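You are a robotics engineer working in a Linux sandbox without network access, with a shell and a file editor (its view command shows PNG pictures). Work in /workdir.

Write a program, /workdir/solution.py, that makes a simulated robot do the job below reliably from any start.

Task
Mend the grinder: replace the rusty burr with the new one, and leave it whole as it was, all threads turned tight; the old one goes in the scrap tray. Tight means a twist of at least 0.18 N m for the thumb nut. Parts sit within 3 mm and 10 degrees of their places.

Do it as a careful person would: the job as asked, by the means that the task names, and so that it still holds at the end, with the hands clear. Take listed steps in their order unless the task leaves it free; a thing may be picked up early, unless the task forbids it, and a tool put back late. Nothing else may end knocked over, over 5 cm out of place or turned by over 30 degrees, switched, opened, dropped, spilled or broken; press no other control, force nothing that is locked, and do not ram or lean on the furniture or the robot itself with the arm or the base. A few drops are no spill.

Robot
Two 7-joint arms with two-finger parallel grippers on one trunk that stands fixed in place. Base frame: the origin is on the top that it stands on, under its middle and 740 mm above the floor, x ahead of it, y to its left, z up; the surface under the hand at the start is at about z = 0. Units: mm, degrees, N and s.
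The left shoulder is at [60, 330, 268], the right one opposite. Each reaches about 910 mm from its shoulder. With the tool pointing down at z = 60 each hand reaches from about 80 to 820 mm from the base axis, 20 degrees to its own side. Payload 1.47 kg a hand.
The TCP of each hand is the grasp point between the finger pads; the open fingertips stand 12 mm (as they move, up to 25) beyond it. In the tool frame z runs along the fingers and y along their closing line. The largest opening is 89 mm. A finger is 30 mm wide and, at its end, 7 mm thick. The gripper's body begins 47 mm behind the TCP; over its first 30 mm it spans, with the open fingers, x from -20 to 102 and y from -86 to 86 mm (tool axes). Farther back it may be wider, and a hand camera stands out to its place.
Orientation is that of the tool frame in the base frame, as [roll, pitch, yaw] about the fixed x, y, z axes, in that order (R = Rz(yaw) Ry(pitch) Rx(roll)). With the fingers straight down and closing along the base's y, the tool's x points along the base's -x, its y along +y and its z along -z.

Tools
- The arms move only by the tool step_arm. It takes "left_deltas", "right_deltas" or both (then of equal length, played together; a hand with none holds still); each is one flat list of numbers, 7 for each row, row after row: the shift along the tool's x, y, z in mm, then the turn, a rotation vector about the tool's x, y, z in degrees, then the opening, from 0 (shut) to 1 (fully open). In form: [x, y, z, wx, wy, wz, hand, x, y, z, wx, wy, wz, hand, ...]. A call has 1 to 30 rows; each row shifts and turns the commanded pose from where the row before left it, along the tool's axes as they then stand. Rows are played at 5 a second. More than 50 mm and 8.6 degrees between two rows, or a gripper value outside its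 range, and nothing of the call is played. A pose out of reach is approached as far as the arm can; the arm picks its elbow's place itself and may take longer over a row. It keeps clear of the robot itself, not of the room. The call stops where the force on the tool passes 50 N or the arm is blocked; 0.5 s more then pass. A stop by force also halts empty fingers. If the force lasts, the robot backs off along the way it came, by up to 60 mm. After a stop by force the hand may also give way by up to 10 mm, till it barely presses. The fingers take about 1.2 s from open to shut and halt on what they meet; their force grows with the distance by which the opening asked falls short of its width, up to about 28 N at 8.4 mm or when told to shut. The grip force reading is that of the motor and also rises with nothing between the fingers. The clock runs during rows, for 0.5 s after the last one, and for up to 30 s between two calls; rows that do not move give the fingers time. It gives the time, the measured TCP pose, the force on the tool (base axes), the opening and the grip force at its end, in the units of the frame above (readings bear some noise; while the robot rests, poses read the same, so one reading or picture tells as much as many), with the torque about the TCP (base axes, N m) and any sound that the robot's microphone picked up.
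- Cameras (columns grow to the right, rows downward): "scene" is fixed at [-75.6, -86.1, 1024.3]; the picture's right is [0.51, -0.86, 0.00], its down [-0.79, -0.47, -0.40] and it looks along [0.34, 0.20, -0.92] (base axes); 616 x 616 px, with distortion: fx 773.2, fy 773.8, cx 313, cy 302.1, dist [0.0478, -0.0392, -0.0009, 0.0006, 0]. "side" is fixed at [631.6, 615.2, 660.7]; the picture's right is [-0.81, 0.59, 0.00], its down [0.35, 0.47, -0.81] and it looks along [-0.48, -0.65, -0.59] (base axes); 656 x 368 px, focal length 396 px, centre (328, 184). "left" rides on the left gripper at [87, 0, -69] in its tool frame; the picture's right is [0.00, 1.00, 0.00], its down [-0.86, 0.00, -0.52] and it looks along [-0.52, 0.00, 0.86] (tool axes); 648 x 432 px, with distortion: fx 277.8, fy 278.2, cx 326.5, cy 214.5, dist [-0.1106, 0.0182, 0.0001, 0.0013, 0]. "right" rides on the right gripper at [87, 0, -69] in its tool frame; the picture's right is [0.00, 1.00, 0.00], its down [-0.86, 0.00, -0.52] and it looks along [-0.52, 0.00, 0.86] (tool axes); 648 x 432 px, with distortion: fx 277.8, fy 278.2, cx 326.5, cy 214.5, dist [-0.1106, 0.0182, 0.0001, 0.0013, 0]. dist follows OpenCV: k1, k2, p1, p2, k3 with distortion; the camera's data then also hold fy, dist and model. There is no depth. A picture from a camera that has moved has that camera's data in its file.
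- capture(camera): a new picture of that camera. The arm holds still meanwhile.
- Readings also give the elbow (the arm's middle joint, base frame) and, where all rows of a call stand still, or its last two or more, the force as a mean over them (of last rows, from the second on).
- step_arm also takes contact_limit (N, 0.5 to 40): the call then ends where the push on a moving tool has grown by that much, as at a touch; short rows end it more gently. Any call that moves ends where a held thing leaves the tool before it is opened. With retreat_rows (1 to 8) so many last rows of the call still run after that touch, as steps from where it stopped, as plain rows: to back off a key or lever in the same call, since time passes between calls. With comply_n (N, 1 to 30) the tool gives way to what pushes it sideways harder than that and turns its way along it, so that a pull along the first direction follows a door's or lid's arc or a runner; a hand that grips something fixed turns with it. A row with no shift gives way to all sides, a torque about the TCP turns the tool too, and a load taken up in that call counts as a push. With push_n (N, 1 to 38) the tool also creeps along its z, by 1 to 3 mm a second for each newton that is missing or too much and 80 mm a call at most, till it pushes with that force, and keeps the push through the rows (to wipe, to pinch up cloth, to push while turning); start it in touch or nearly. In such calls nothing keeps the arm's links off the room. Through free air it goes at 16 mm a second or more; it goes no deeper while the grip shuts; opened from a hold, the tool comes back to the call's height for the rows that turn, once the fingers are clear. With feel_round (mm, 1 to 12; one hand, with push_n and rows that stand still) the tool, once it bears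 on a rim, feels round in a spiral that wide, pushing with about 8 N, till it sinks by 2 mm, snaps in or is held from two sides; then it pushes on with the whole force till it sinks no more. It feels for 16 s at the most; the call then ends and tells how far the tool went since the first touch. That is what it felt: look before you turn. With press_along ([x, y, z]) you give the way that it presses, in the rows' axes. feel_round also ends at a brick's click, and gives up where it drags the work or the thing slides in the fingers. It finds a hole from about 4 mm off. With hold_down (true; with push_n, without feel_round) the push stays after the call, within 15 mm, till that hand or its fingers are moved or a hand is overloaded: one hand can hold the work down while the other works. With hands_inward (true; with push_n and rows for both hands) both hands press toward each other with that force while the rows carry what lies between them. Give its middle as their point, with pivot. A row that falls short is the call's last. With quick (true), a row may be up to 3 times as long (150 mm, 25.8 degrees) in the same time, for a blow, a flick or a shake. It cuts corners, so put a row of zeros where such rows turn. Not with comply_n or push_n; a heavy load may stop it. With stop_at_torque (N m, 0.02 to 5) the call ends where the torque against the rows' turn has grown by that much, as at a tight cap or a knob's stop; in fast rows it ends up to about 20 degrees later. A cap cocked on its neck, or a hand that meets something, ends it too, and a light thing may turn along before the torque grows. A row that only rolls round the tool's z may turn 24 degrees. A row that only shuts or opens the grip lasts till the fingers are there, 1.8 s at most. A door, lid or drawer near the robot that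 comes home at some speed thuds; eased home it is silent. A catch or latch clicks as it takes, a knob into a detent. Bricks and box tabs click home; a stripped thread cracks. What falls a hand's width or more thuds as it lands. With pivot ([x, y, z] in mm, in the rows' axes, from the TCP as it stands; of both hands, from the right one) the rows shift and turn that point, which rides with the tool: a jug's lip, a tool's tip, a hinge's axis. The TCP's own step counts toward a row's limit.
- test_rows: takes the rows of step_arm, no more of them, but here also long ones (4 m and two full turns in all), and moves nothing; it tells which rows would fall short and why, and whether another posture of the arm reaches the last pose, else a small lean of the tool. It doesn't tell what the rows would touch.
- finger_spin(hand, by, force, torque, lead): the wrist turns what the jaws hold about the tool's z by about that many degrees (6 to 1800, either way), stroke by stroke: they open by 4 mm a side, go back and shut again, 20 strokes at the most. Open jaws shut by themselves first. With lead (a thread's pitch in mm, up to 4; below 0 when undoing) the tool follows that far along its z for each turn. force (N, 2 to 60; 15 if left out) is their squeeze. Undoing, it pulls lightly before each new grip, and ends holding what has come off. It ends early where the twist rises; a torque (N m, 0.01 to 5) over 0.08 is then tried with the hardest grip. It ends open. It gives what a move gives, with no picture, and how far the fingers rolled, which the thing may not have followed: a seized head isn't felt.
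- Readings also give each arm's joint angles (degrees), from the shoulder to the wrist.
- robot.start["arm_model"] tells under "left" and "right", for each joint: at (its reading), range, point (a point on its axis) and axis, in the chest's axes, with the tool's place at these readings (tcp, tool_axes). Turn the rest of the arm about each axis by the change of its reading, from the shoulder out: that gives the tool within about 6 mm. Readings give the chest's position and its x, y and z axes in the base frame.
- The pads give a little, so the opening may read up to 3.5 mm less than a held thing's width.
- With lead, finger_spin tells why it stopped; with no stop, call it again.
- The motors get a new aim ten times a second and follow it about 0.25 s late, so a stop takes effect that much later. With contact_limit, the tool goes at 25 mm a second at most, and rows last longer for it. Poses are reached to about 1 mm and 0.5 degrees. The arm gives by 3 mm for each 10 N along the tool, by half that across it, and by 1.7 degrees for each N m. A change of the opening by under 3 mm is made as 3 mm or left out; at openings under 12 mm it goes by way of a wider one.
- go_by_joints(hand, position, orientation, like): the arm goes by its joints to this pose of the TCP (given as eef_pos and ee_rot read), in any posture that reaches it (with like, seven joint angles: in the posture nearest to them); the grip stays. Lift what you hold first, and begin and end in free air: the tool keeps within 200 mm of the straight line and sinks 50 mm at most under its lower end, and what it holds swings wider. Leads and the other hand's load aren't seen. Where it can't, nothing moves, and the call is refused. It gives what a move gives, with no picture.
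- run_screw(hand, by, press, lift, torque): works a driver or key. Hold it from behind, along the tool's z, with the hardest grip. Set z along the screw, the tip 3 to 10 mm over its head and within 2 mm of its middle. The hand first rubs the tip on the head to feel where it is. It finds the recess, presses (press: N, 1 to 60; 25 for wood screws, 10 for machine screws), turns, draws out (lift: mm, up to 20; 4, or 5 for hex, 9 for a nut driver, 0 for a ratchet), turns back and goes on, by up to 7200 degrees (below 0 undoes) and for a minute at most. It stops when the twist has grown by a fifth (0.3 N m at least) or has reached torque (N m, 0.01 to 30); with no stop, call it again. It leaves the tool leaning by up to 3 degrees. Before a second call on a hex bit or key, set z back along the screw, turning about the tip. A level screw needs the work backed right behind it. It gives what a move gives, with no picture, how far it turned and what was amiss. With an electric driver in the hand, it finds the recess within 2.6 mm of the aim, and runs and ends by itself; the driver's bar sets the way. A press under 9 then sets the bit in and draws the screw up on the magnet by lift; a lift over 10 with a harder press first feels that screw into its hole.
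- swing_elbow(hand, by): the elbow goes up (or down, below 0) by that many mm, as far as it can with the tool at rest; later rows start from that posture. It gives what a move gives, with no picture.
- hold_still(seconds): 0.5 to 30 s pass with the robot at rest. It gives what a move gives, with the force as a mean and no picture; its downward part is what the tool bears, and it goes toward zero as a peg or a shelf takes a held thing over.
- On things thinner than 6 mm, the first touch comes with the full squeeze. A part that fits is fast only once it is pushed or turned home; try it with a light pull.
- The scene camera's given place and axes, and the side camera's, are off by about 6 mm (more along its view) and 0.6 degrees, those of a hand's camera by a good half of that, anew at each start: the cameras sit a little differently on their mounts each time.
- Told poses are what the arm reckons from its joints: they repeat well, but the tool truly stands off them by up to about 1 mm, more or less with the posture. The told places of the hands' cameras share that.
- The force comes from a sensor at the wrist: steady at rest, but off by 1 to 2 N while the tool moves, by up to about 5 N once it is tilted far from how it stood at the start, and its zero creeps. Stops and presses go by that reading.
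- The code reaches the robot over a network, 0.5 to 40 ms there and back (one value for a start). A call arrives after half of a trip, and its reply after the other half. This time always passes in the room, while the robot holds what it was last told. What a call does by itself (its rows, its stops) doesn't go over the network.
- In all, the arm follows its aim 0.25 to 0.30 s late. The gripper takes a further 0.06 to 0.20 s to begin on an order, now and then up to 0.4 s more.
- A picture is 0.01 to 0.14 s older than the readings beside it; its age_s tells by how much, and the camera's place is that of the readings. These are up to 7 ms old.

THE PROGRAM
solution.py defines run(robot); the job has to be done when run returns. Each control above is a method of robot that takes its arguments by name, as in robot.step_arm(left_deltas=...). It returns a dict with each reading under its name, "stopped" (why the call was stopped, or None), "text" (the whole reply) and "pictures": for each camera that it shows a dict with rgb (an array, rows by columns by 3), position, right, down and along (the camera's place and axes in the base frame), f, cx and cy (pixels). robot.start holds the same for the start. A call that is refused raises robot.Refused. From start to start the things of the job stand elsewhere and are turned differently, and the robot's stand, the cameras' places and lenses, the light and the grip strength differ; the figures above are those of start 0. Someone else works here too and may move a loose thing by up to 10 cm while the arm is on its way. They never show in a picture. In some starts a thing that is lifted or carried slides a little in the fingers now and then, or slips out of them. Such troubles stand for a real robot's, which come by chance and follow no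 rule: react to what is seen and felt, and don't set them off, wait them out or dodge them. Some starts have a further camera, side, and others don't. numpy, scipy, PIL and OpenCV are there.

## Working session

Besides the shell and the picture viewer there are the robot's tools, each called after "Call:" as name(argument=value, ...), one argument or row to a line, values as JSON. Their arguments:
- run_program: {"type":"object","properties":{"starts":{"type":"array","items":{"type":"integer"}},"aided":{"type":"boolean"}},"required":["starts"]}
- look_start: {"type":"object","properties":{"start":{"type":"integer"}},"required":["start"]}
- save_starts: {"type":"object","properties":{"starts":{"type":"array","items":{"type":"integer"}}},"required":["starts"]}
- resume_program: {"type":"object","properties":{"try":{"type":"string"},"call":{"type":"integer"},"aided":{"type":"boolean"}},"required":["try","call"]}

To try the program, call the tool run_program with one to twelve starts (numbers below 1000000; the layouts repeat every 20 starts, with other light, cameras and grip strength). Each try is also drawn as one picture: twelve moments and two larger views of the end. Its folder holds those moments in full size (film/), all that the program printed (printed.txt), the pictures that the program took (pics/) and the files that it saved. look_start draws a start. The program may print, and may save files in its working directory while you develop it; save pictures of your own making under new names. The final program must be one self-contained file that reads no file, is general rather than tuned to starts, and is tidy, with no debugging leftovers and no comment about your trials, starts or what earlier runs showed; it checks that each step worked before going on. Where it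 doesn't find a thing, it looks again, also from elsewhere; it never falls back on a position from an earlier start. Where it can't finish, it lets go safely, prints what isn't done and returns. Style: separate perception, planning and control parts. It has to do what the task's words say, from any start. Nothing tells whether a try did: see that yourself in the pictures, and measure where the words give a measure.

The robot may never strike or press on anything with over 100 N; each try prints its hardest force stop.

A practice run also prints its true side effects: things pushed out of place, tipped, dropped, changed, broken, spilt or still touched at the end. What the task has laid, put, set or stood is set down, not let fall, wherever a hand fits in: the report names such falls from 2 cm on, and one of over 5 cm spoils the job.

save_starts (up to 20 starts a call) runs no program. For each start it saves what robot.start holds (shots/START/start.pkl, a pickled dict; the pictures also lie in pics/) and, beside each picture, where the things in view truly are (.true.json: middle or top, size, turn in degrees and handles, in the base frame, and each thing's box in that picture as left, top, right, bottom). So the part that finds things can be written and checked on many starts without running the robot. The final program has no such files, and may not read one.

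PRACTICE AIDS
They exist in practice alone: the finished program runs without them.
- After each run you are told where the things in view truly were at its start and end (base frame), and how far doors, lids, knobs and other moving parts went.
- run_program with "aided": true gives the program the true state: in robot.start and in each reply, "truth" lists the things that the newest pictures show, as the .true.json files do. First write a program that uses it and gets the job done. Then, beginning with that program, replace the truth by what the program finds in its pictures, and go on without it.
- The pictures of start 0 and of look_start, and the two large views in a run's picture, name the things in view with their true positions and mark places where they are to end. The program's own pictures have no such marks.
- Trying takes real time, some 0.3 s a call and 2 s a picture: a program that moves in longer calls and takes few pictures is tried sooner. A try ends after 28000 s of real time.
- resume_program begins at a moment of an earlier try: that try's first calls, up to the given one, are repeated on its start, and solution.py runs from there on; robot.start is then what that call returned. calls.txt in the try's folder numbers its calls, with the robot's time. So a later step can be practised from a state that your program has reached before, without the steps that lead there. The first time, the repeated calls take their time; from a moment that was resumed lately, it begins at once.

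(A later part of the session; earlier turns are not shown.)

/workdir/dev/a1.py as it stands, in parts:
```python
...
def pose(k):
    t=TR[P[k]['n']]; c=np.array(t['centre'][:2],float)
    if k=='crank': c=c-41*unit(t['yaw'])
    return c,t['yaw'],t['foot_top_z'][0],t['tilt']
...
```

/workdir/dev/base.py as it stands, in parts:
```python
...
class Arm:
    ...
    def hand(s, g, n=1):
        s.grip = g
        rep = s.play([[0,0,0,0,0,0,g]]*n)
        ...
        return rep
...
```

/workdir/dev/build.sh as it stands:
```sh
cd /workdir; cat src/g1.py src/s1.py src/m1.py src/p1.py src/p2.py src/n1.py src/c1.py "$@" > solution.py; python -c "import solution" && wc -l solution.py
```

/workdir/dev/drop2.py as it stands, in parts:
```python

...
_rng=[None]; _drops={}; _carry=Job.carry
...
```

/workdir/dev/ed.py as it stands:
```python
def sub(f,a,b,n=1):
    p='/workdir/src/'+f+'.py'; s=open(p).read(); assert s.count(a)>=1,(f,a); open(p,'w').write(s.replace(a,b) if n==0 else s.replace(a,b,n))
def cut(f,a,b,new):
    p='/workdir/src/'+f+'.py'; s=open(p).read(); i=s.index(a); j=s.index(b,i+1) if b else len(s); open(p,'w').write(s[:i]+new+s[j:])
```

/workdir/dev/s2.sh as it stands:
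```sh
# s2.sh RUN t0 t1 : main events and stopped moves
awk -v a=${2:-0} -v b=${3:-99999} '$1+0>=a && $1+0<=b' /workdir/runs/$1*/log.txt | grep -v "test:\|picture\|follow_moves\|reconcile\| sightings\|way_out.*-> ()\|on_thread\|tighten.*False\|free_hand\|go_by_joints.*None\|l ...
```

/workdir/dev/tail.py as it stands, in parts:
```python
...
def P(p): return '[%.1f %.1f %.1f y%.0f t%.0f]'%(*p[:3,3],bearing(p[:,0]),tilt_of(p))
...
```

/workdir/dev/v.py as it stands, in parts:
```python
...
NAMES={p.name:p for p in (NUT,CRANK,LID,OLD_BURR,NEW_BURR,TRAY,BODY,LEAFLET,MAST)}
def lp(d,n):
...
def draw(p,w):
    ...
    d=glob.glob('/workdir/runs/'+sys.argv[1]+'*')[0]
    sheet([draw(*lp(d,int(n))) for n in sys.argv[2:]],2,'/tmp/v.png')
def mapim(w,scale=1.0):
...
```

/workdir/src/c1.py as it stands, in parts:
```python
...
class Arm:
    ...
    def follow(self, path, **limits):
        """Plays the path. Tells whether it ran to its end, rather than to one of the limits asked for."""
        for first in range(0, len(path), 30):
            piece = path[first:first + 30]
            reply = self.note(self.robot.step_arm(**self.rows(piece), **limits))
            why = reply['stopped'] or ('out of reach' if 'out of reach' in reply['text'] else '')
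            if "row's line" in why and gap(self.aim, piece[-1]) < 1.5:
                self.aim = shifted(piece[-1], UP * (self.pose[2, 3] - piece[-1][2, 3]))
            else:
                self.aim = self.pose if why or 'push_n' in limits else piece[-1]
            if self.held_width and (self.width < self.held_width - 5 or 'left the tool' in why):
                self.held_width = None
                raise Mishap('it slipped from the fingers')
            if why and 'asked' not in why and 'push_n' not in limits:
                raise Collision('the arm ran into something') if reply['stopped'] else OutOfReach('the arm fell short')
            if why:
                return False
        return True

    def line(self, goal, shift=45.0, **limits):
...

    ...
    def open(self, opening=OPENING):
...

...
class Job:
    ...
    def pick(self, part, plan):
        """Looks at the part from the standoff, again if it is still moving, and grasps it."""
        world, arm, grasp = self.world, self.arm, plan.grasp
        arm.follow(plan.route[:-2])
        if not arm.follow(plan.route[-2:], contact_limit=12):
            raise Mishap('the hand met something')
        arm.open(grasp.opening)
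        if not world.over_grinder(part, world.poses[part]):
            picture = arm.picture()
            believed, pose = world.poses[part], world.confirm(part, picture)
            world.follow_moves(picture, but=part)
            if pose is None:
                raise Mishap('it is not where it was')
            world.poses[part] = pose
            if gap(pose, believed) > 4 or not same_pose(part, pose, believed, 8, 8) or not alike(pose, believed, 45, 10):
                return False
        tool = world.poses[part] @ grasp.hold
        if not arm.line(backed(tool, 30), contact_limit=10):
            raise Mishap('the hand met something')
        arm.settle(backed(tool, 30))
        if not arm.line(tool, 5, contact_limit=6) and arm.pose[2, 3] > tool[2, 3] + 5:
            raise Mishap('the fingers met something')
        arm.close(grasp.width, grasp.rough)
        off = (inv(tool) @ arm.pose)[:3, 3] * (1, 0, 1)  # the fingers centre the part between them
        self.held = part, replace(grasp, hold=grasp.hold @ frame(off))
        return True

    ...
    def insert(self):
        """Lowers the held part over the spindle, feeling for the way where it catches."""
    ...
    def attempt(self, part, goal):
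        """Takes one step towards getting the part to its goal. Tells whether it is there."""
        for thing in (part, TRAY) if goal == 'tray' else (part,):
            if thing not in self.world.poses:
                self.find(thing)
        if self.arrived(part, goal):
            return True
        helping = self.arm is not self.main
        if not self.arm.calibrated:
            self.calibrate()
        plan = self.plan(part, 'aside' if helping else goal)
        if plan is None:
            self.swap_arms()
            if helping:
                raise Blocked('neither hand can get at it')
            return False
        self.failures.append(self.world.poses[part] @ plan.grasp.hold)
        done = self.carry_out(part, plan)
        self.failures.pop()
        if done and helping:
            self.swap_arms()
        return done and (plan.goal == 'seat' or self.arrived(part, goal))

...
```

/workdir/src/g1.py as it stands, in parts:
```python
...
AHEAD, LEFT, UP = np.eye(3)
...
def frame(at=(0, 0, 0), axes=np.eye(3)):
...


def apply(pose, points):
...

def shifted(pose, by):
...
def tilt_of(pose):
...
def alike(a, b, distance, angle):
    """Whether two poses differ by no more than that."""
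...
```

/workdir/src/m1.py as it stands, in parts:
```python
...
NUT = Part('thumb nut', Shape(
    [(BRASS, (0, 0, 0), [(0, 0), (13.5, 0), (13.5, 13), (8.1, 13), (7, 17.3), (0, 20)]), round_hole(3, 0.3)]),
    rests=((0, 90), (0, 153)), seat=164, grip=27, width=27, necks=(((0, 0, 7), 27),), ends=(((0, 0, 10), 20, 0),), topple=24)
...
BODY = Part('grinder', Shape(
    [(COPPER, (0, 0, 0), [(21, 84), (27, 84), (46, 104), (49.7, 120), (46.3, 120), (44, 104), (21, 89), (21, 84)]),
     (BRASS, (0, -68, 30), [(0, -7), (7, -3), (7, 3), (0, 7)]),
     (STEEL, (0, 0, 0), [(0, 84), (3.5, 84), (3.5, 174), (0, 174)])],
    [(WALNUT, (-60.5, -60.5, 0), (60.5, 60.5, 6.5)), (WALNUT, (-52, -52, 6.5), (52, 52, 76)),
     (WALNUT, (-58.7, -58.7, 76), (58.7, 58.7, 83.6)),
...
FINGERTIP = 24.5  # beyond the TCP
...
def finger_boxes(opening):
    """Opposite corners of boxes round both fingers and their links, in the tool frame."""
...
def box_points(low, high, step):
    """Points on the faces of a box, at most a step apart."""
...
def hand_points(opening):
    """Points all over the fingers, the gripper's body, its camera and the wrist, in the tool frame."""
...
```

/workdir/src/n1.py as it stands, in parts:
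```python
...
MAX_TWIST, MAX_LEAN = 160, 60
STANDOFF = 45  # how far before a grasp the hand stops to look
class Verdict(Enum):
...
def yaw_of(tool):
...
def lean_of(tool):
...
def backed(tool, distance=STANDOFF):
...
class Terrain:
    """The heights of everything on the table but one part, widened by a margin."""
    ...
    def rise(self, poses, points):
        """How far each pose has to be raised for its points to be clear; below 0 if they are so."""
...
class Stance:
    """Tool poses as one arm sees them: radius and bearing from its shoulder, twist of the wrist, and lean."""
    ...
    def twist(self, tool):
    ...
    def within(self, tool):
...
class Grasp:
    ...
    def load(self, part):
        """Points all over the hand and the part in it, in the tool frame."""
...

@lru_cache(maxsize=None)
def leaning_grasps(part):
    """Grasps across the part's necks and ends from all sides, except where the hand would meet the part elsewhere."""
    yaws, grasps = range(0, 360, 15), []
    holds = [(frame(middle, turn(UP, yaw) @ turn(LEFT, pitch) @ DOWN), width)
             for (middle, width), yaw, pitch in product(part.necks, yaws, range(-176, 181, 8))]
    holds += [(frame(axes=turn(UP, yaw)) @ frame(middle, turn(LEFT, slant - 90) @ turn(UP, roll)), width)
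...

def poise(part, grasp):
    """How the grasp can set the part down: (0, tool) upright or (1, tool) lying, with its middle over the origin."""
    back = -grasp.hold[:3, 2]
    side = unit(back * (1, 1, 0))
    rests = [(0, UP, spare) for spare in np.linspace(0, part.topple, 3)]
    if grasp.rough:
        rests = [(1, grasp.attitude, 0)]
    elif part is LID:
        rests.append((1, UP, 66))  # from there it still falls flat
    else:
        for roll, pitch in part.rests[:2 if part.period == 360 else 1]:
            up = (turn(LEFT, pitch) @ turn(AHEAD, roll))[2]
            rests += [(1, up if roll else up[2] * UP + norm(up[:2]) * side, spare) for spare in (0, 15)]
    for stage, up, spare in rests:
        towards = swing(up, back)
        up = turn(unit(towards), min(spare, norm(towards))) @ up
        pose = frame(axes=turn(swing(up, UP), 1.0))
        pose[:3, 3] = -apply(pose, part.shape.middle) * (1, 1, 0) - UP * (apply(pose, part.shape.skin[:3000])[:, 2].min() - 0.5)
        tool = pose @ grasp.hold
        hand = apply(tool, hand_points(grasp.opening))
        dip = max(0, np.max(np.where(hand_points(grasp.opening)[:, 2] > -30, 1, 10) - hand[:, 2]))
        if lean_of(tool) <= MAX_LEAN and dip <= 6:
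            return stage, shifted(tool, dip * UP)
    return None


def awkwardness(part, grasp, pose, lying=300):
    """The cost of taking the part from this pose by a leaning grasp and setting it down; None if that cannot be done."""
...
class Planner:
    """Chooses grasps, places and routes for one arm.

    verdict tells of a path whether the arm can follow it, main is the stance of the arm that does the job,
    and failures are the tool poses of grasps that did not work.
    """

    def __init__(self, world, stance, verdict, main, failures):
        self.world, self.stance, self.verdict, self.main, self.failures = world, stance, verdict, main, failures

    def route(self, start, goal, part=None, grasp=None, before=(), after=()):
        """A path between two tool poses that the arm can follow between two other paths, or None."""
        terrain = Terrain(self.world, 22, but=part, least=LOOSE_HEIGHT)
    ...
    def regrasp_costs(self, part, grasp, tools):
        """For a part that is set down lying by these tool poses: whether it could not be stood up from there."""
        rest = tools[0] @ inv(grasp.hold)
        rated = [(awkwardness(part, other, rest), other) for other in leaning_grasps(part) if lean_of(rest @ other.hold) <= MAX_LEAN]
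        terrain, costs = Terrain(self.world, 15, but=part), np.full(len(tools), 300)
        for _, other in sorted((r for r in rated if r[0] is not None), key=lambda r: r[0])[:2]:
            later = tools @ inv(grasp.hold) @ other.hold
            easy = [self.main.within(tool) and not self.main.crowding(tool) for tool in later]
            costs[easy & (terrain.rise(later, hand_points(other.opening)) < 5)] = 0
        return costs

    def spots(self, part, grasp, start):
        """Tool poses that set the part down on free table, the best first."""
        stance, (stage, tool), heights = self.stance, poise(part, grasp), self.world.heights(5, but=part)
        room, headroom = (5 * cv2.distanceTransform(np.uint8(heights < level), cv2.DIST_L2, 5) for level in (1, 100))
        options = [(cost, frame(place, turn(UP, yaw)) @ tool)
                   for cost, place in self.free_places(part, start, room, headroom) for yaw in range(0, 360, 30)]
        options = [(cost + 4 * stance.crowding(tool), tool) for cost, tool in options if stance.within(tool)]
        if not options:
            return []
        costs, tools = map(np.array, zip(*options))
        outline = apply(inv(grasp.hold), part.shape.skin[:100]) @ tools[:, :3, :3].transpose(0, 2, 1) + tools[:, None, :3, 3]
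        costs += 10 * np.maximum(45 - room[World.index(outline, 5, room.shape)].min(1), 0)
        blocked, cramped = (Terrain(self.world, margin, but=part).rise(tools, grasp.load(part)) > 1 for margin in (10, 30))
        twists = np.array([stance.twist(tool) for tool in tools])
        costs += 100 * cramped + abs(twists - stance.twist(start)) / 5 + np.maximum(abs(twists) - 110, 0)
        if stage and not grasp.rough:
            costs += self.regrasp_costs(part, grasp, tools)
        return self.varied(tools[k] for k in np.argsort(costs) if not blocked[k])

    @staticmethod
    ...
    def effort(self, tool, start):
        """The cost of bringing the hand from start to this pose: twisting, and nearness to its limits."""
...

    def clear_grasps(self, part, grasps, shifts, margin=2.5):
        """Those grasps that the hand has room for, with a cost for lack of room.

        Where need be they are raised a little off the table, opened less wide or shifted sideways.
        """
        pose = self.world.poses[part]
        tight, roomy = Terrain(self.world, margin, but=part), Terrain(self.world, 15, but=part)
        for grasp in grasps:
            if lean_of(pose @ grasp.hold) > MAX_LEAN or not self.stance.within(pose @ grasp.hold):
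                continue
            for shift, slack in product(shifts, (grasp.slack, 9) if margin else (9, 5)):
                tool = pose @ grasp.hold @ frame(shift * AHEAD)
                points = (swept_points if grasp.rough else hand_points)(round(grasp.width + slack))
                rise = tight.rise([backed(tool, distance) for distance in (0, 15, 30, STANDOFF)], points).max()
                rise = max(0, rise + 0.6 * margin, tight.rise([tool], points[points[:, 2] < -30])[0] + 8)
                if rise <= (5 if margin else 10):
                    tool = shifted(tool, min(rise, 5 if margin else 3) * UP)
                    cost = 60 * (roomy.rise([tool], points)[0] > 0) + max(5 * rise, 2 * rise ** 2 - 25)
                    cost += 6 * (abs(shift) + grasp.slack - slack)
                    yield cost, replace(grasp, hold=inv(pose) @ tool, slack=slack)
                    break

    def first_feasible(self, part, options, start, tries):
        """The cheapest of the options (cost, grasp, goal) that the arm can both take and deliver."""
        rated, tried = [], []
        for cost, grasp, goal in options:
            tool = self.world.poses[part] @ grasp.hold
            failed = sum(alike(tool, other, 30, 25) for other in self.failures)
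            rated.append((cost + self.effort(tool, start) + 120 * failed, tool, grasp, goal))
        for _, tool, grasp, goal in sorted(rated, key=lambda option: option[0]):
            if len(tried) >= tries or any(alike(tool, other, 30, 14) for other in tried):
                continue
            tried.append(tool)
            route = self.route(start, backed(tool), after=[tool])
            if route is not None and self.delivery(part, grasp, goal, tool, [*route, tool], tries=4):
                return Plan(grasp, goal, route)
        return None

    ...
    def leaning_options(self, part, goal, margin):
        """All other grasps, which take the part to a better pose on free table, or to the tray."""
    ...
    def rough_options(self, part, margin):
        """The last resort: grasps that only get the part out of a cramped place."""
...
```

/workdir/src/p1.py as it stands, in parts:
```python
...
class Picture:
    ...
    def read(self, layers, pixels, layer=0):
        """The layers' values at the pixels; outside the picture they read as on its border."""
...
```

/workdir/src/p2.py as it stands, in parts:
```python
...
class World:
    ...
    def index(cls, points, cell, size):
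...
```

```bash
cd /workdir; cat > /tmp/t.py <<'E'
import sys; sys.path.insert(0,'/workdir/dev')
from v import *
st=Stance((60,-330))
for n in (87,90):
    p,w=lp('/workdir/runs/042_start124',n); part=NUT; pose=w.poses[part]
    print(pose[:3,3].round(1),pose[:3,2].round(2))
    pl=Planner(w,st,lambda p:Verdict.FREE,st,[])
    start=p.r['tool']
    o=sorted(((c+pl.effort(pose@g.hold,start),c,g) for c,g,_ in pl.leaning_options(part,'seat',2.5)),key=lambda o:o[0])
    k=0
    for tot,c,g in o:
        tool=pose@g.hold; s,t=poise(part,g)
        if k<4 or s==0:
            print('  tot %.0f cost %.0f lean %.0f yaw %.0f twist %.0f'%(tot,c,lean_of(tool),yaw_of(tool),st.twist(tool)),'stage',s,'endlean %.0f'%lean_of(t),'slack',g.slack); k+=1
        if k>10: break
    al=[(awkwardness(part,g,pose),g) for g in leaning_grasps(part) if lean_of(pose@g.hold)<=MAX_LEAN]
    al=sorted([a for a in al if a[0] is not None],key=lambda a:a[0])
    for a,g in al[:5]:
        tool=pose@g.hold
        print('   awk %.0f lean %.0f yaw %.0f twist %.0f within'%(a,lean_of(tool),yaw_of(tool),st.twist(tool)),st.within(tool),'rise %.1f %.1f'%tuple(Terrain(w,m,but=part).rise([tool],hand_points(g.opening))[0] for m in (2.5,15)),poise(part,g)[0])
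E
python /tmp/t.py; W=150 bash dev/s2.sh 042_start124 640 790 | grep "plan\|carry\|examine\|DROP\|RAISED" | head -20;  awk '$1+0>=640 && $1+0<=1030' runs/042_start124/log.txt | grep -c test:
```

```text
[329.9  25.1  13.4] [-0.85  0.52  0.03]
  tot 303 cost 303 lean 1 yaw 149 twist -85 stage 1 endlean 2 slack 17
  tot 311 cost 311 lean 7 yaw 149 twist -85 stage 1 endlean 6 slack 17
  tot 323 cost 323 lean 15 yaw 149 twist -84 stage 1 endlean 14 slack 17
  tot 327 cost 305 lean 1 yaw -121 twist 5 stage 1 endlean 0 slack 17
   awk 70 lean 41 yaw -31 twist 94 within True rise 193.2 193.2 0
   awk 71 lean 49 yaw -31 twist 93 within True rise 209.7 209.7 0
   awk 78 lean 33 yaw -31 twist 94 within True rise 176.4 176.4 0
   awk 79 lean 57 yaw 149 twist -87 within True rise 153.3 161.4 0
   awk 79 lean 57 yaw -31 twist 93 within True rise 222.5 225.5 0
[369.1 106.7  13.4] [-0.86  0.5   0.03]
  tot 303 cost 303 lean 0 yaw 150 twist -86 stage 1 endlean 2 slack 17
  tot 311 cost 311 lean 8 yaw 150 twist -85 stage 1 endlean 6 slack 17
  tot 323 cost 323 lean 16 yaw 150 twist -85 stage 1 endlean 14 slack 17
  tot 328 cost 306 lean 2 yaw -120 twist 4 stage 1 endlean 0 slack 17
   awk 70 lean 40 yaw -30 twist 93 within True rise 136.3 156.4 0
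   awk 70 lean 48 yaw -30 twist 93 within True rise 157.8 175.4 0
   awk 78 lean 32 yaw -30 twist 93 within True rise 117.8 127.6 0
   awk 78 lean 56 yaw 150 twist -87 within True rise 112.4 157.8 0
   awk 78 lean 56 yaw -30 twist 93 within True rise 179.5 186.8 0
 642 plan thumb nut seat [220 170 250 y90 t180] -> Plan(aside hold[-17 0 7 y-0 l88] w27+17 n19)
 662 carry aside -> [321 29 31 y-30 t178]
 671 plan thumb nut seat [319 30 73 y-30 t178] -> Plan(aside hold[-17 0 7 y-0 l88] w27+17 n1)
 681 carry aside -> [362 108 31 y-30 t178]
 688 plan thumb nut seat [361 109 75 y-30 t178] -> Plan(aside hold[-17 0 7 y0 l88] w27+17 n1)
 700 carry aside -> [321 28 32 y-30 t178]
 709 plan thumb nut seat [320 29 76 y-30 t178] -> Plan(aside hold[-17 0 7 y0 l88] w27+17 n1)
 719 carry aside -> [362 108 31 y-30 t178]
 726 plan thumb nut seat [360 109 75 y-30 t178] -> Plan(aside hold[-17 0 7 y0 l88] w27+17 n1)
 739 carry aside -> [322 28 31 y-30 t178]
 748 plan thumb nut seat [320 29 76 y-30 t178] -> Plan(aside hold[-17 0 7 y0 l88] w27+17 n1)
 758 carry aside -> [362 108 31 y-30 t178]
 766 plan thumb nut seat [361 109 75 y-30 t178] -> Plan(aside hold[-17 0 7 y-0 l88] w27+17 n1)
 778 carry aside -> [322 28 31 y-30 t178]
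 786 plan thumb nut seat [321 29 76 y-30 t178] -> Plan(aside hold[-17 0 7 y-0 l88] w27+17 n1)
0
```

```bash
cd /workdir; cat > /tmp/t.py <<'E'
import sys; sys.path.insert(0,'/workdir/dev')
from v import *
st=Stance((60,-330))
p,w=lp('/workdir/runs/042_start124',87); part=NUT; pose=w.poses[part]
pl=Planner(w,st,lambda p:Verdict.FREE,st,[])
start=p.r['tool']
plan=pl.plan(part,'seat',start); grasp=plan.grasp
stage,tool=poise(part,grasp)
rest=tool@inv(grasp.hold); print(tilt_of(rest),rest[:3,3])
rated = [(awkwardness(part, other, rest), other) for other in leaning_grasps(part) if lean_of(rest @ other.hold) <= MAX_LEAN]
for a,o in sorted((r for r in rated if r[0] is not None), key=lambda r: r[0])[:14]:
    t=rest@o.hold; P=hand_points(o.opening); z=apply(t,P)[:,2]
    print('%.0f lean %.0f yaw %.0f'%(a,lean_of(t),yaw_of(t)),'lowest %.1f body %.1f'%(z.min(),z[P[:,2]<-30].min()),poise(part,o)[0],o.width)
old=pl.regrasp_costs
def rc(part,grasp,tools):
    c=old(part,grasp,tools); print('zero share',(c==0).mean(),len(c)); rc.t=tools; rc.c=c; return c
pl.regrasp_costs=rc
s=pl.spots(part,grasp,pose@grasp.hold)
for t in s[:6]: print(t[:3,3].round(),round(yaw_of(t)), rc.c[[np.allclose(t,x) for x in rc.t].index(True)])
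Image.fromarray(np.hstack([mapim(w),draw(p,w)])).save('/tmp/v.png')
E
python /tmp/t.py
```

```text
89.99999999999999 [-9.85000000e+00 -1.79651038e-18  1.40000000e+01]
70 lean 42 yaw 180 lowest -6.3 body -6.3 0 27
73 lean 50 yaw 180 lowest -22.7 body -22.7 0 27
78 lean 34 yaw 180 lowest 2.6 body 10.4 0 27
80 lean 58 yaw 0 lowest 1.8 body 25.9 0 27
80 lean 58 yaw 180 lowest -38.3 body -38.3 0 27
94 lean 50 yaw 0 lowest 1.8 body 34.5 0 27
96 lean 26 yaw 180 lowest 3.3 body 27.3 0 27
98 lean 34 yaw 0 lowest 2.6 body 46.9 0 27
101 lean 44 yaw 174 lowest -12.1 body -12.1 0 27
101 lean 44 yaw -174 lowest -12.1 body -12.1 0 27
104 lean 18 yaw 180 lowest 4.3 body 43.8 0 27
105 lean 52 yaw 173 lowest -27.9 body -27.9 0 27
105 lean 52 yaw -173 lowest -27.9 body -27.9 0 27
106 lean 42 yaw 0 lowest 2.1 body 41.0 0 27
zero share 0.0 1286
[362. 109.  31.] 150 300
[382. 131.  31.] -150 300
[380. 132.  31.] -90 300
[380. 128.  31.] 90 300
[260. -12.  31.] 90 300
[401. -12.  31.] 120 300
```

View /tmp/v.png

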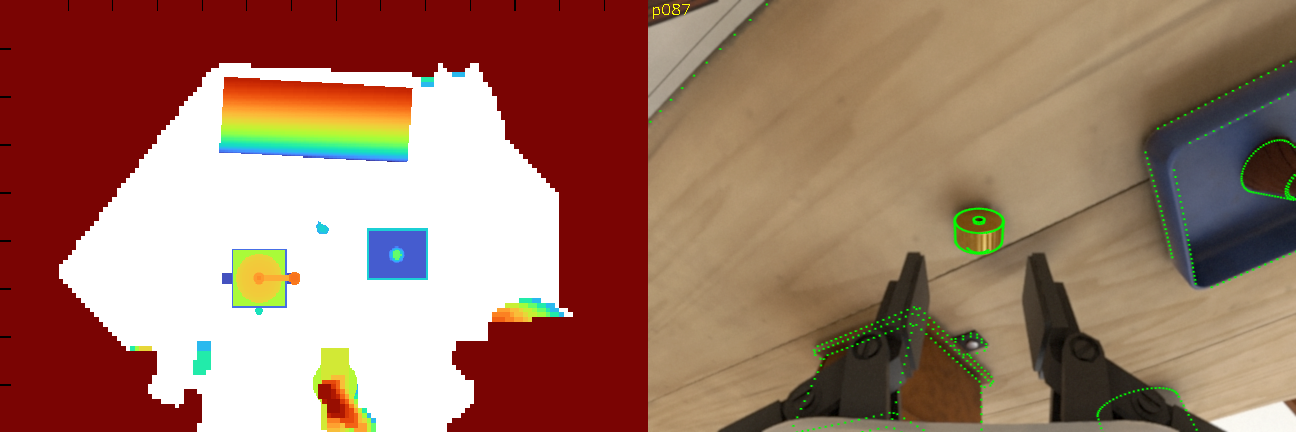

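```bash
cd /workdir; python - <<'E'
exec(open('/workdir/dev/ed.py').read())
sub('n1','''def poise(part, grasp):''','''def dip_of(tool, grasp):
    """By how much the tool has to be raised for the hand to be clear of the table."""
    points = hand_points(grasp.opening)
    return max(0, np.max(np.where(points[:, 2] > -30, 1, 10) - apply(tool, points)[:, 2]))


def poise(part, grasp):''')
sub('n1','''        hand = apply(tool, hand_points(grasp.opening))
        dip = max(0, np.max(np.where(hand_points(grasp.opening)[:, 2] > -30, 1, 10) - hand[:, 2]))
''','''        dip = dip_of(tool, grasp)
''')
sub('n1','''        rated = [(awkwardness(part, other, rest), other) for other in leaning_grasps(part) if lean_of(rest @ other.hold) <= MAX_LEAN]
''','''        rated = [(awkwardness(part, other, rest), other) for other in leaning_grasps(part)
                 if lean_of(rest @ other.hold) <= MAX_LEAN and dip_of(rest @ other.hold, other) <= 3]
''')
sub('n1',"key=lambda r: r[0])[:2]:\n            later","key=lambda r: r[0])[:3]:\n            later")
sub('n1','''            costs += self.regrasp_costs(part, grasp, tools)
''','''            costs += self.regrasp_costs(part, grasp, tools)
            costs += [300 * any(alike(tool, other, 60, 45) for other in self.failures) for tool in tools]
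''')
sub('n1',"failures are the tool poses of grasps that did not work.","failures are the tool poses of grasps that did not work, or only left the part lying again.")
sub('c1','''        self.failures.pop()
''','''        if not done or tilt_of(self.world.poses[part]) < 10:
            self.failures.pop()
''')
sub('c1','''            if why and 'asked' not in why and 'push_n' not in limits:
''','''            touched = 'asked' in why or 'push_n' in limits or ('contact_limit' in limits and 'force' in why)
            if why and not touched:
''')
E
python /tmp/t.py | tail -7; grep -h "stopped" runs/04*/log.txt | sed 's/.*\(stopped in row\) [0-9]* ([a-z]* hand): //' | cut -c1-45 | sort | uniq -c | sort -rn | head;  awk '$1+0>=298 && $1+0<=540' runs/042_start125/log.txt | grep -B3 "fingers met" | cut -c1-200
```

```text
zero share 0.37636080870917576 1286
[381. 132.  31.] -120 0
[401. 108.  31.] 120 0
[401. -12.  31.] 120 0
[401.  -8.  31.] -120 0
[382. -30.  31.] 180 0
[379. 132.  31.] -60 0
     86 the force on the tool changed by as muc 
     85 the force on the tool changed by as muc true-
     20 the force on the tool changed by as mu 
     17 the force on the tool changed by as mu true-b
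     11 it sank and bears again, or is held fro 
      7 the torque grew by the amount asked; t 
      7 it sank and bears again, or is held fro true-
      6 the torque grew by the amount asked; t true-b
      5 the force on the tool changed by as much true
      3 the torque grew by the amount asked; th 
 321.5    f1 {'contact_limit': 10} [208.0 249.6 157.3 y28 l1] err [0.6 0.5 0.2] F [ 0.  -0.4 -0.3] Tz 0.0 w 21.6 J [  32   48   64   86  -43   75 -107]  
 322.2    f1  [206.9 249.1 157.7 y28 l1] err [-0.5 -0.   0.6] F [ 0.5 -0.4 -0.2] Tz 0.0 w 21.6 J [  32   48   64   86  -43   75 -108]  
 323.9    f6 {'contact_limit': 6} [207.9 249.5 138.3 y28 l1] err [ 0.7  1.1 11.1] F [ 0.5 -1.1 -2.8] Tz 0.09 w 20.7 J [  32   49   63   88  -44   72 -107] stopped in row 6 (right hand): the force on t
 323.9 pick rusty burr Plan(tray hold[-20.4 0.1 42.9 y180 l96] w18+5 n39) RAISED Mishap('the fingers met something')
--
 431.6    f1 {'contact_limit': 10} [208.2 247.5 157.1 y29 l1] err [ 0.2 -1.1 -0.2] F [ 0.2 -0.5  0.1] Tz -0.01 w 21.6 J [  32   46   62   87  -40   73 -110]  
 432.4    f1  [208.2 248.8 157.7 y28 l2] err [0.2 0.2 0.4] F [-0.7 -1.8  0.5] Tz 0.0 w 21.6 J [  32   46   62   87  -40   73 -110]  
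 434.2    f7 {'contact_limit': 6} [208.0 249.4 137.9 y28 l2] err [ 0.7  1.3 10.6] F [-0.3  4.2 -7.2] Tz 0.13 w 21.6 J [  32   47   60   88  -41   71 -109] stopped in row 6 (right hand): the force on t
 434.2 pick rusty burr Plan(tray hold[-20.4 0.0 42.9 y180 l96] w18+5 n5) RAISED Mishap('the fingers met something')
--
 466.1    f1 {'contact_limit': 10} [201.4 244.3 160.7 y-152 l15] err [ 0.8 -0.   3.5] F [ 0.4 -0.7 -0.3] Tz 0.04 w 21.6 J [ 56  23  26 104 -29  50  70]  
 466.9    f1  [200.3 244.5 157.2 y-152 l15] err [-0.3  0.2  0. ] F [ 0.5 -0.7 -0.4] Tz 0.04 w 21.6 J [ 56  23  26 104 -29  50  70]  
 468.8    f7 {'contact_limit': 6} [203.2 247.8 136.8 y-152 l15] err [-4.1 -0.2  8.6] F [-0.4  3.7 -4.4] Tz 0.14 w 21.6 J [ 57  25  26 104 -30  47  71] stopped in row 7 (right hand): the force on the t
 468.8 pick rusty burr Plan(tray hold[-21.1 -0.0 42.9 y0 l80] w18+5 n7) RAISED Mishap('the fingers met something')
--
 500.1    f1  [207.9 246.5 158.9 y-152 l1] err [-0.4 -0.5  0.3] F [ 0.4 -0.2 -0.1] Tz 0.01 w 21.6 J [ 52  30  29  92 -15  61  56]  
 500.8    f1  [208.3 247.9 158.1 y-152 l1] err [ 0.   0.9 -0.5] F [ 0.4 -0.5  0. ] Tz -0.01 w 21.6 J [ 52  30  29  92 -15  61  56]  
 502.4    f6 {'contact_limit': 6} [208.1 249.0 141.8 y-151 l1] err [ 0.3  1.5 13.2] F [ 0.7  2.7 -3.7] Tz 0.05 w 21.6 J [ 52  32  28  93 -15  59  56] stopped in row 5 (right hand): the force on the to
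 502.4 pick rusty burr Plan(tray hold[-20.4 -0.1 42.9 y-0 l96] w18+5 n9) RAISED Mishap('the fingers met something')
--
 536.0    f1  [206.7 247.9 156.5 y29 l1] err [-0.9 -0.3 -0.5] F [ 0.5 -0.2  0. ] Tz 0.0 w 21.6 J [  34   43   58   88  -37   71 -111]  
 536.8    f1  [208.8 248.0 157.0 y28 l1] err [ 1.2 -0.2  0. ] F [ 0.6 -0.5  0. ] Tz 0.0 w 21.6 J [  33   43   58   88  -37   70 -111]  
 538.5    f7 {'contact_limit': 6} [208.1 249.4 138.1 y28 l1] err [ 0.8  1.5 11.1] F [ 0.   4.3 -5.9] Tz 0.1 w 21.6 J [  34   44   56   90  -38   68 -110] stopped in row 6 (right hand): the force on th
 538.5 pick rusty burr Plan(tray hold[-20.4 0.0 42.9 y180 l96] w18+5 n32) RAISED Mishap('the fingers met something')
```

```bash
cd /workdir; cat > /tmp/t.py <<'E'
import sys; sys.path.insert(0,'/workdir/dev')
from v import *
st=Stance((60,-330))
def exact(opening,w=14.5):
    half=opening/2
    b=[((-w,half,12),(w,half+7.5,FINGERTIP)),((-15,half,-8),(15,half+12,12)),((-15,half,-25),(15,half+20,-8)),((-15,half,-47),(15,half+32,-25))]
    return np.vstack([box_points(*np.multiply(x,(1,s,1)),2) for x in b for s in (1,-1)]+[box_points((-20,-half-42,-77),(20,half+42,-47),3),box_points((20,-25,-100),(102,25,-47),4)])
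def hit(P):
    r=norm(P[:,:2],axis=1); h=np.interp(r,[0,3.5,3.6,21,44,46.3,49.7,49.8],[174,174,89,89,104,120,120,84]); return (P[:,2]<h).any()
def short(tool,G,opening):
    P=exact(opening)
    for d in np.arange(30,-3,-1.):
        if hit(apply(inv(G)@backed(tool,d),P)): return d+1
    return -3
for d,n,name,pose in pickle.load(open('/workdir/tmp/hopper.pkl','rb')):
    p,w=lp(d,n); part=NAMES[name]; w.poses[part]=pose; G=w.poses[BODY]
    T=Terrain(w,0,but=part); out=[]
    for g in leaning_grasps(part):
        if lean_of(pose@g.hold)>MAX_LEAN or g.width>20: continue
        for sh in (0,5,-5,10,-10):
            tool=pose@g.hold@frame(sh*AHEAD)
            rise=T.rise([backed(tool,x) for x in (0,15,30,45)],hand_points(23)).max()
            if rise<40:
                mid=apply(inv(pose)@tool,np.array([0,0,17.5]))
                out.append((short(tool,G,23),rise,lean_of(tool),math.degrees(math.asin(tool[2,1])),mid[2],st.within(tool),awkwardness(part,g,pose,0)))
    out.sort(key=lambda o:o[0]); print(d[-12:],len(out))
    for o in out[:8]: print('   short %.0f rise %.1f lean %.0f skew %.0f s %.0f'%o[:5],o[5],o[6] and round(o[6]))
    out.sort(key=lambda o:o[1]); print('  by rise:',[(round(o[1]),int(o[0])) for o in out[:14]])
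E
python /tmp/t.py
```

```text
040_start125 398
   short 12 rise 10.5 lean 32 skew 30 s 45 True 103
   short 12 rise 10.5 lean 32 skew -30 s 45 True 103
   short 13 rise 11.4 lean 21 skew 16 s 54 True 61
   short 13 rise 11.4 lean 21 skew -16 s 54 True 61
   short 14 rise 11.3 lean 31 skew 30 s 55 True 101
   short 14 rise 11.3 lean 31 skew -30 s 55 True 101
   short 15 rise 14.8 lean 17 skew 16 s 50 True 54
   short 15 rise 9.5 lean 30 skew 30 s 50 True 99
  by rise: [(9, 26), (9, 26), (10, 15), (10, 15), (11, 12), (11, 12), (11, 31), (11, 31), (11, 26), (11, 26), (11, 14), (11, 14), (11, 13), (11, 13)]
040_start128 378
   short 11 rise 12.1 lean 26 skew 17 s 54 False 71
   short 11 rise 12.1 lean 26 skew -17 s 54 True 71
   short 13 rise 9.0 lean 31 skew 31 s 50 False 103
   short 13 rise 9.0 lean 31 skew -31 s 50 True 103
   short 14 rise 12.9 lean 20 skew 17 s 50 False 62
   short 14 rise 13.2 lean 20 skew 17 s 54 False 62
   short 14 rise 12.9 lean 20 skew -17 s 50 True 62
   short 14 rise 13.2 lean 20 skew -17 s 54 True 62
  by rise: [(8, 23), (8, 23), (9, 13), (9, 13), (11, 16), (11, 16), (12, 16), (12, 16), (12, 11), (12, 11), (13, 14), (13, 14), (13, 31), (13, 31)]
037_start103 568
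   short 8 rise 39.7 lean 32 skew 14 s 54 False 74
   short 8 rise 39.7 lean 32 skew -14 s 54 True 74
   short 9 rise 5.9 lean 31 skew 29 s 40 False 102
   short 9 rise 5.9 lean 31 skew -29 s 40 True 102
   short 12 rise 9.9 lean 25 skew 14 s 54 False 63
   short 12 rise 11.2 lean 19 skew 14 s 50 False 54
   short 12 rise 10.0 lean 30 skew 29 s 50 False 96
   short 12 rise 11.2 lean 19 skew -14 s 50 True 54
  by rise: [(4, 24), (4, 24), (6, 9), (6, 9), (7, 16), (7, 16), (8, 31), (8, 31), (8, 13), (8, 13), (8, 31), (8, 31), (8, 26), (8, 26)]
039_start202 392
   short 10 rise 9.1 lean 28 skew 28 s 45 True 92
   short 10 rise 9.1 lean 28 skew -28 s 45 True 92
   short 13 rise 11.3 lean 30 skew 28 s 45 True 96
   short 13 rise 11.7 lean 20 skew 13 s 54 True 56
   short 13 rise 11.3 lean 30 skew -28 s 45 True 96
   short 13 rise 11.7 lean 20 skew -13 s 54 True 56
   short 14 rise 16.7 lean 29 skew 28 s 55 True 94
   short 14 rise 16.7 lean 29 skew -28 s 55 True 94
  by rise: [(7, 22), (7, 22), (8, 31), (8, 31), (9, 10), (9, 10), (10, 26), (10, 26), (11, 13), (11, 13), (11, 22), (11, 22), (12, 31), (12, 31)]
```

```bash
cd /workdir; python - <<'E'
s=open('/tmp/t.py').read()
s=s.replace("T=Terrain(w,0,but=part); out=[]","T=Terrain(w,0,but=part); T2=Terrain(w,2.5,but=part); out=[]; WP=np.vstack([hand_points(23)]+[box_points(*np.multiply(((-14,11.5,12),(14,19,FINGERTIP)),(1,s,1)),7) for s in (1,-1)])")
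s=s.replace("awkwardness(part,g,pose,0)))","awkwardness(part,g,pose,0),T2.rise([tool],hand_points(23))[0],T.rise([backed(tool,x) for x in (0,15,30,45)],WP).max()))")
s=s.replace("    for o in out[:8]: print","    for o in out[:0]: print")
s+="""
    out.sort(key=lambda o:o[7]); print('  by wide:',[(round(o[7]),int(o[0])) for o in out[:28:2]])
    out.sort(key=lambda o:o[8]); print('  by tips:',[(round(o[8]),int(o[0])) for o in out[:28:2]])
"""
open('/tmp/t.py','w').write(s)
E
python /tmp/t.py
```

```text
040_start125 398
  by rise: [(9, 26), (9, 26), (10, 15), (10, 15), (11, 12), (11, 12), (11, 31), (11, 31), (11, 26), (11, 26), (11, 14), (11, 14), (11, 13), (11, 13)]
  by wide: [(11, 12), (13, 13), (14, 15), (15, 16), (15, 28), (16, 31), (16, 31), (17, 31), (17, 18), (17, 19), (17, 22), (17, 29), (18, 14), (18, 26)]
  by tips: [(13, 13), (13, 12), (14, 15), (14, 16), (15, 15), (16, 28), (17, 18), (18, 19), (18, 31), (18, 31), (18, 19), (18, 31), (18, 31), (19, 31)]
040_start128 378
  by rise: [(8, 23), (8, 23), (9, 13), (9, 13), (11, 16), (11, 16), (12, 16), (12, 16), (12, 11), (12, 11), (13, 14), (13, 14), (13, 31), (13, 31)]
  by wide: [(14, 31), (15, 14), (15, 16), (16, 16), (16, 17), (16, 31), (17, 20), (17, 31), (18, 24), (18, 31), (18, 20), (18, 29), (18, 29), (18, 31)]
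  by tips: [(13, 13), (13, 14), (15, 16), (15, 11), (15, 31), (16, 16), (16, 31), (17, 18), (17, 31), (18, 20), (18, 31), (19, 14), (19, 31), (19, 20)]
037_start103 568
  by rise: [(4, 24), (4, 24), (6, 9), (6, 9), (7, 16), (7, 16), (8, 31), (8, 31), (8, 13), (8, 13), (8, 31), (8, 31), (8, 26), (8, 26)]
  by wide: [(8, 26), (11, 31), (11, 31), (12, 31), (12, 13), (13, 31), (13, 12), (13, 24), (14, 31), (14, 14), (14, 18), (14, 15), (15, 31), (15, 12)]
  by tips: [(10, 31), (11, 21), (12, 13), (12, 31), (13, 31), (13, 12), (13, 31), (13, 31), (13, 12), (13, 24), (13, 14), (14, 15), (14, 31), (14, 31)]
039_start202 392
  by rise: [(7, 22), (7, 22), (8, 31), (8, 31), (9, 10), (9, 10), (10, 26), (10, 26), (11, 13), (11, 13), (11, 22), (11, 22), (12, 31), (12, 31)]
  by wide: [(12, 29), (13, 31), (14, 15), (15, 13), (15, 15), (16, 26), (17, 31), (17, 14), (17, 18), (17, 21), (17, 31), (17, 22), (17, 31), (17, 31)]
  by tips: [(12, 31), (12, 22), (12, 31), (12, 10), (14, 13), (14, 15), (15, 15), (15, 29), (16, 31), (16, 26), (16, 17), (17, 31), (17, 13), (17, 31)]
```

```bash
cd /workdir; python - <<'E'
exec(open('/workdir/dev/ed.py').read())
cut('m1','@lru_cache(maxsize=None)\ndef swept_points',None,'''@lru_cache(maxsize=None)
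def swept_points(opening):
    """The hand's points, closer ones on its fingers, and those that the pads pass as they shut."""
    passed = [box for width in range(0, opening, 16) for box in finger_boxes(width)[:4]]
    return np.vstack([hand_points(opening), *(box_points(*box, 5) for box in finger_boxes(opening) + passed)])
''')
sub('n1',"points = (swept_points if grasp.rough else hand_points)(round(grasp.width + slack))","points = (hand_points if margin and not grasp.rough else swept_points)(round(grasp.width + slack))")
sub('n1',"if rise <= (5 if margin else 10):","if rise <= (5 if margin else 13):")
E
cat > /tmp/t2.py <<'E'
exec(open('/tmp/t.py').read().split('for d,n,name')[0])
import time
for d,n,name,pose in pickle.load(open('/workdir/tmp/hopper.pkl','rb')):
    p,w=lp(d,n); part=NAMES[name]; w.poses[part]=pose; G=w.poses[BODY]
    pl=Planner(w,st,lambda p:Verdict.FREE,st,[]); t=time.time()
    for kind,opts in (('lean',pl.leaning_options(part,'tray',0)),('rough',pl.rough_options(part,0))):
        o=sorted(opts,key=lambda o:o[0])
        print(d[-12:],kind,len(o),'%.1fs'%(time.time()-t),[(round(c),int(short(pose@g.hold,G,g.opening)),g.opening,round(lean_of(pose@g.hold))) for c,g,_ in o[:8]])
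E
python /tmp/t2.py
```

```text
040_start125 lean 14 0.7s [(368, 20, 26, 36), (377, 11, 26, 32), (377, 11, 26, 32), (408, 20, 26, 36), (425, 22, 22, 29), (489, 22, 22, 29), (494, 16, 22, 18), (494, 16, 22, 18)]
040_start125 rough 12 1.8s [(390, 21, 37, 15), (390, 21, 37, 15), (401, 18, 42, 15), (401, 18, 42, 15), (412, 21, 53, 35), (412, 21, 53, 35), (465, 14, 42, 0), (465, 14, 42, 0)]
040_start128 lean 3 0.4s [(502, 13, 26, 34), (510, 10, 26, 31), (570, 14, 22, 32)]
040_start128 rough 3 1.4s [(455, 21, 41, 15), (527, 16, 46, 15), (527, 16, 46, 15)]
037_start103 lean 17 0.4s [(236, 13, 22, 18), (379, 20, 26, 38), (385, 18, 22, 11), (405, 22, 26, 31), (417, 9, 26, 29), (457, 31, 26, 45), (462, 17, 26, 30), (465, 15, 26, 24)]
037_start103 rough 9 1.4s [(321, 18, 28, 15), (335, 18, 39, 15), (335, 18, 39, 15), (450, 16, 39, 0), (450, 16, 39, 0), (469, 23, 39, 35), (469, 23, 39, 35), (496, 23, 24, 35)]
039_start202 lean 16 0.6s [(388, 9, 26, 28), (388, 9, 26, 28), (425, 23, 22, 28), (442, 11, 26, 30), (442, 11, 26, 30), (453, 26, 26, 33), (453, 26, 26, 33), (484, 16, 22, 16)]
039_start202 rough 16 1.5s [(370, 14, 39, 0), (370, 14, 39, 0), (389, 21, 36, 15), (389, 21, 36, 15), (430, 21, 56, 35), (430, 21, 56, 35), (489, 18, 39, 15), (489, 18, 39, 15)]
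```

```bash
cd /workdir; python - <<'E'
exec(open('/workdir/dev/ed.py').read())
cut('n1','    def clear_grasps','    def first_feasible','''    def clear_grasps(self, part, grasps, shifts, margin=2.5):
        """Those grasps that the hand has room for, with a cost for lack of room.

        Where need be they are raised a little, opened less wide or shifted sideways.
        With no margin they may lack some depth; the hand then goes by feel.
        """
        pose = self.world.poses[part]
        tight, roomy = Terrain(self.world, margin, but=part), Terrain(self.world, 15, but=part)
        for grasp in grasps:
            if lean_of(pose @ grasp.hold) > MAX_LEAN or not self.stance.within(pose @ grasp.hold):
                continue
            for shift, slack in product(shifts, (grasp.slack, 9) if margin else (9, 5)):
                tool = pose @ grasp.hold @ frame(shift * AHEAD)
                points = (hand_points if margin and not grasp.rough else swept_points)(round(grasp.width + slack))
                lack = tight.rise([backed(tool, distance) for distance in (0, 15, 30, STANDOFF)], points).max()
                lack = max(0, lack + 0.6 * margin, tight.rise([tool], points[points[:, 2] < -30])[0] + 8)
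                if lack <= (5 if margin else 13):
                    tool = shifted(tool, min(lack, 5 if margin else 3) * UP)
                    cost = 60 * (roomy.rise([tool], points)[0] > 0) + max(5 * lack, 2 * lack ** 2 - 25)
                    yield cost + 6 * (abs(shift) + grasp.slack - slack), replace(grasp, hold=inv(pose) @ tool, slack=slack)
                if lack <= 5:
                    break

''')
sub('c1',"        if not arm.line(tool, 5, contact_limit=6) and arm.pose[2, 3] > tool[2, 3] + 5:\n","        shortfall = 11 if grasp.slack < 10 else 5  # in a cramped place a shallow grasp is worth trying\n        if not arm.line(tool, 5, contact_limit=6) and arm.pose[2, 3] > tool[2, 3] + shortfall:\n")
E
python /tmp/t2.py; bash dev/build.sh dev/tail.py dev/drop2.py
```

```text
040_start125 lean 20 0.8s [(368, 20, 26, 36), (377, 11, 26, 32), (377, 11, 26, 32), (408, 20, 26, 36), (425, 22, 22, 29), (442, 10, 22, 32), (442, 10, 22, 32), (487, 27, 22, 35)]
040_start125 rough 26 1.9s [(390, 21, 37, 15), (390, 21, 37, 15), (398, 21, 46, 35), (398, 21, 46, 35), (401, 18, 42, 15), (401, 18, 42, 15), (412, 21, 53, 35), (412, 21, 53, 35)]
040_start128 lean 5 0.5s [(476, 13, 22, 34), (494, 10, 22, 31), (502, 13, 26, 34), (510, 10, 26, 31), (570, 14, 22, 32)]
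040_start128 rough 4 1.6s [(446, 21, 37, 15), (455, 21, 41, 15), (527, 16, 46, 15), (527, 16, 46, 15)]
037_start103 lean 34 0.4s [(236, 13, 22, 18), (292, 16, 26, 45), (304, 7, 22, 31), (319, 7, 26, 31), (322, 15, 22, 24), (360, 31, 26, 53), (379, 20, 26, 38), (385, 18, 22, 11)]
037_start103 rough 16 1.5s [(321, 18, 28, 15), (335, 18, 39, 15), (335, 18, 39, 15), (359, 18, 35, 15), (359, 18, 35, 15), (450, 16, 39, 0), (450, 16, 39, 0), (469, 23, 39, 35)]
039_start202 lean 24 0.7s [(375, 8, 22, 28), (375, 8, 22, 28), (388, 9, 26, 28), (388, 9, 26, 28), (411, 20, 22, 33), (411, 20, 22, 33), (425, 11, 22, 30), (425, 11, 22, 30)]
039_start202 rough 32 1.8s [(370, 14, 39, 0), (370, 14, 39, 0), (389, 21, 36, 15), (389, 21, 36, 15), (400, 21, 41, 35), (400, 21, 41, 35), (412, 21, 47, 35), (412, 21, 47, 35)]
1998 solution.py
```

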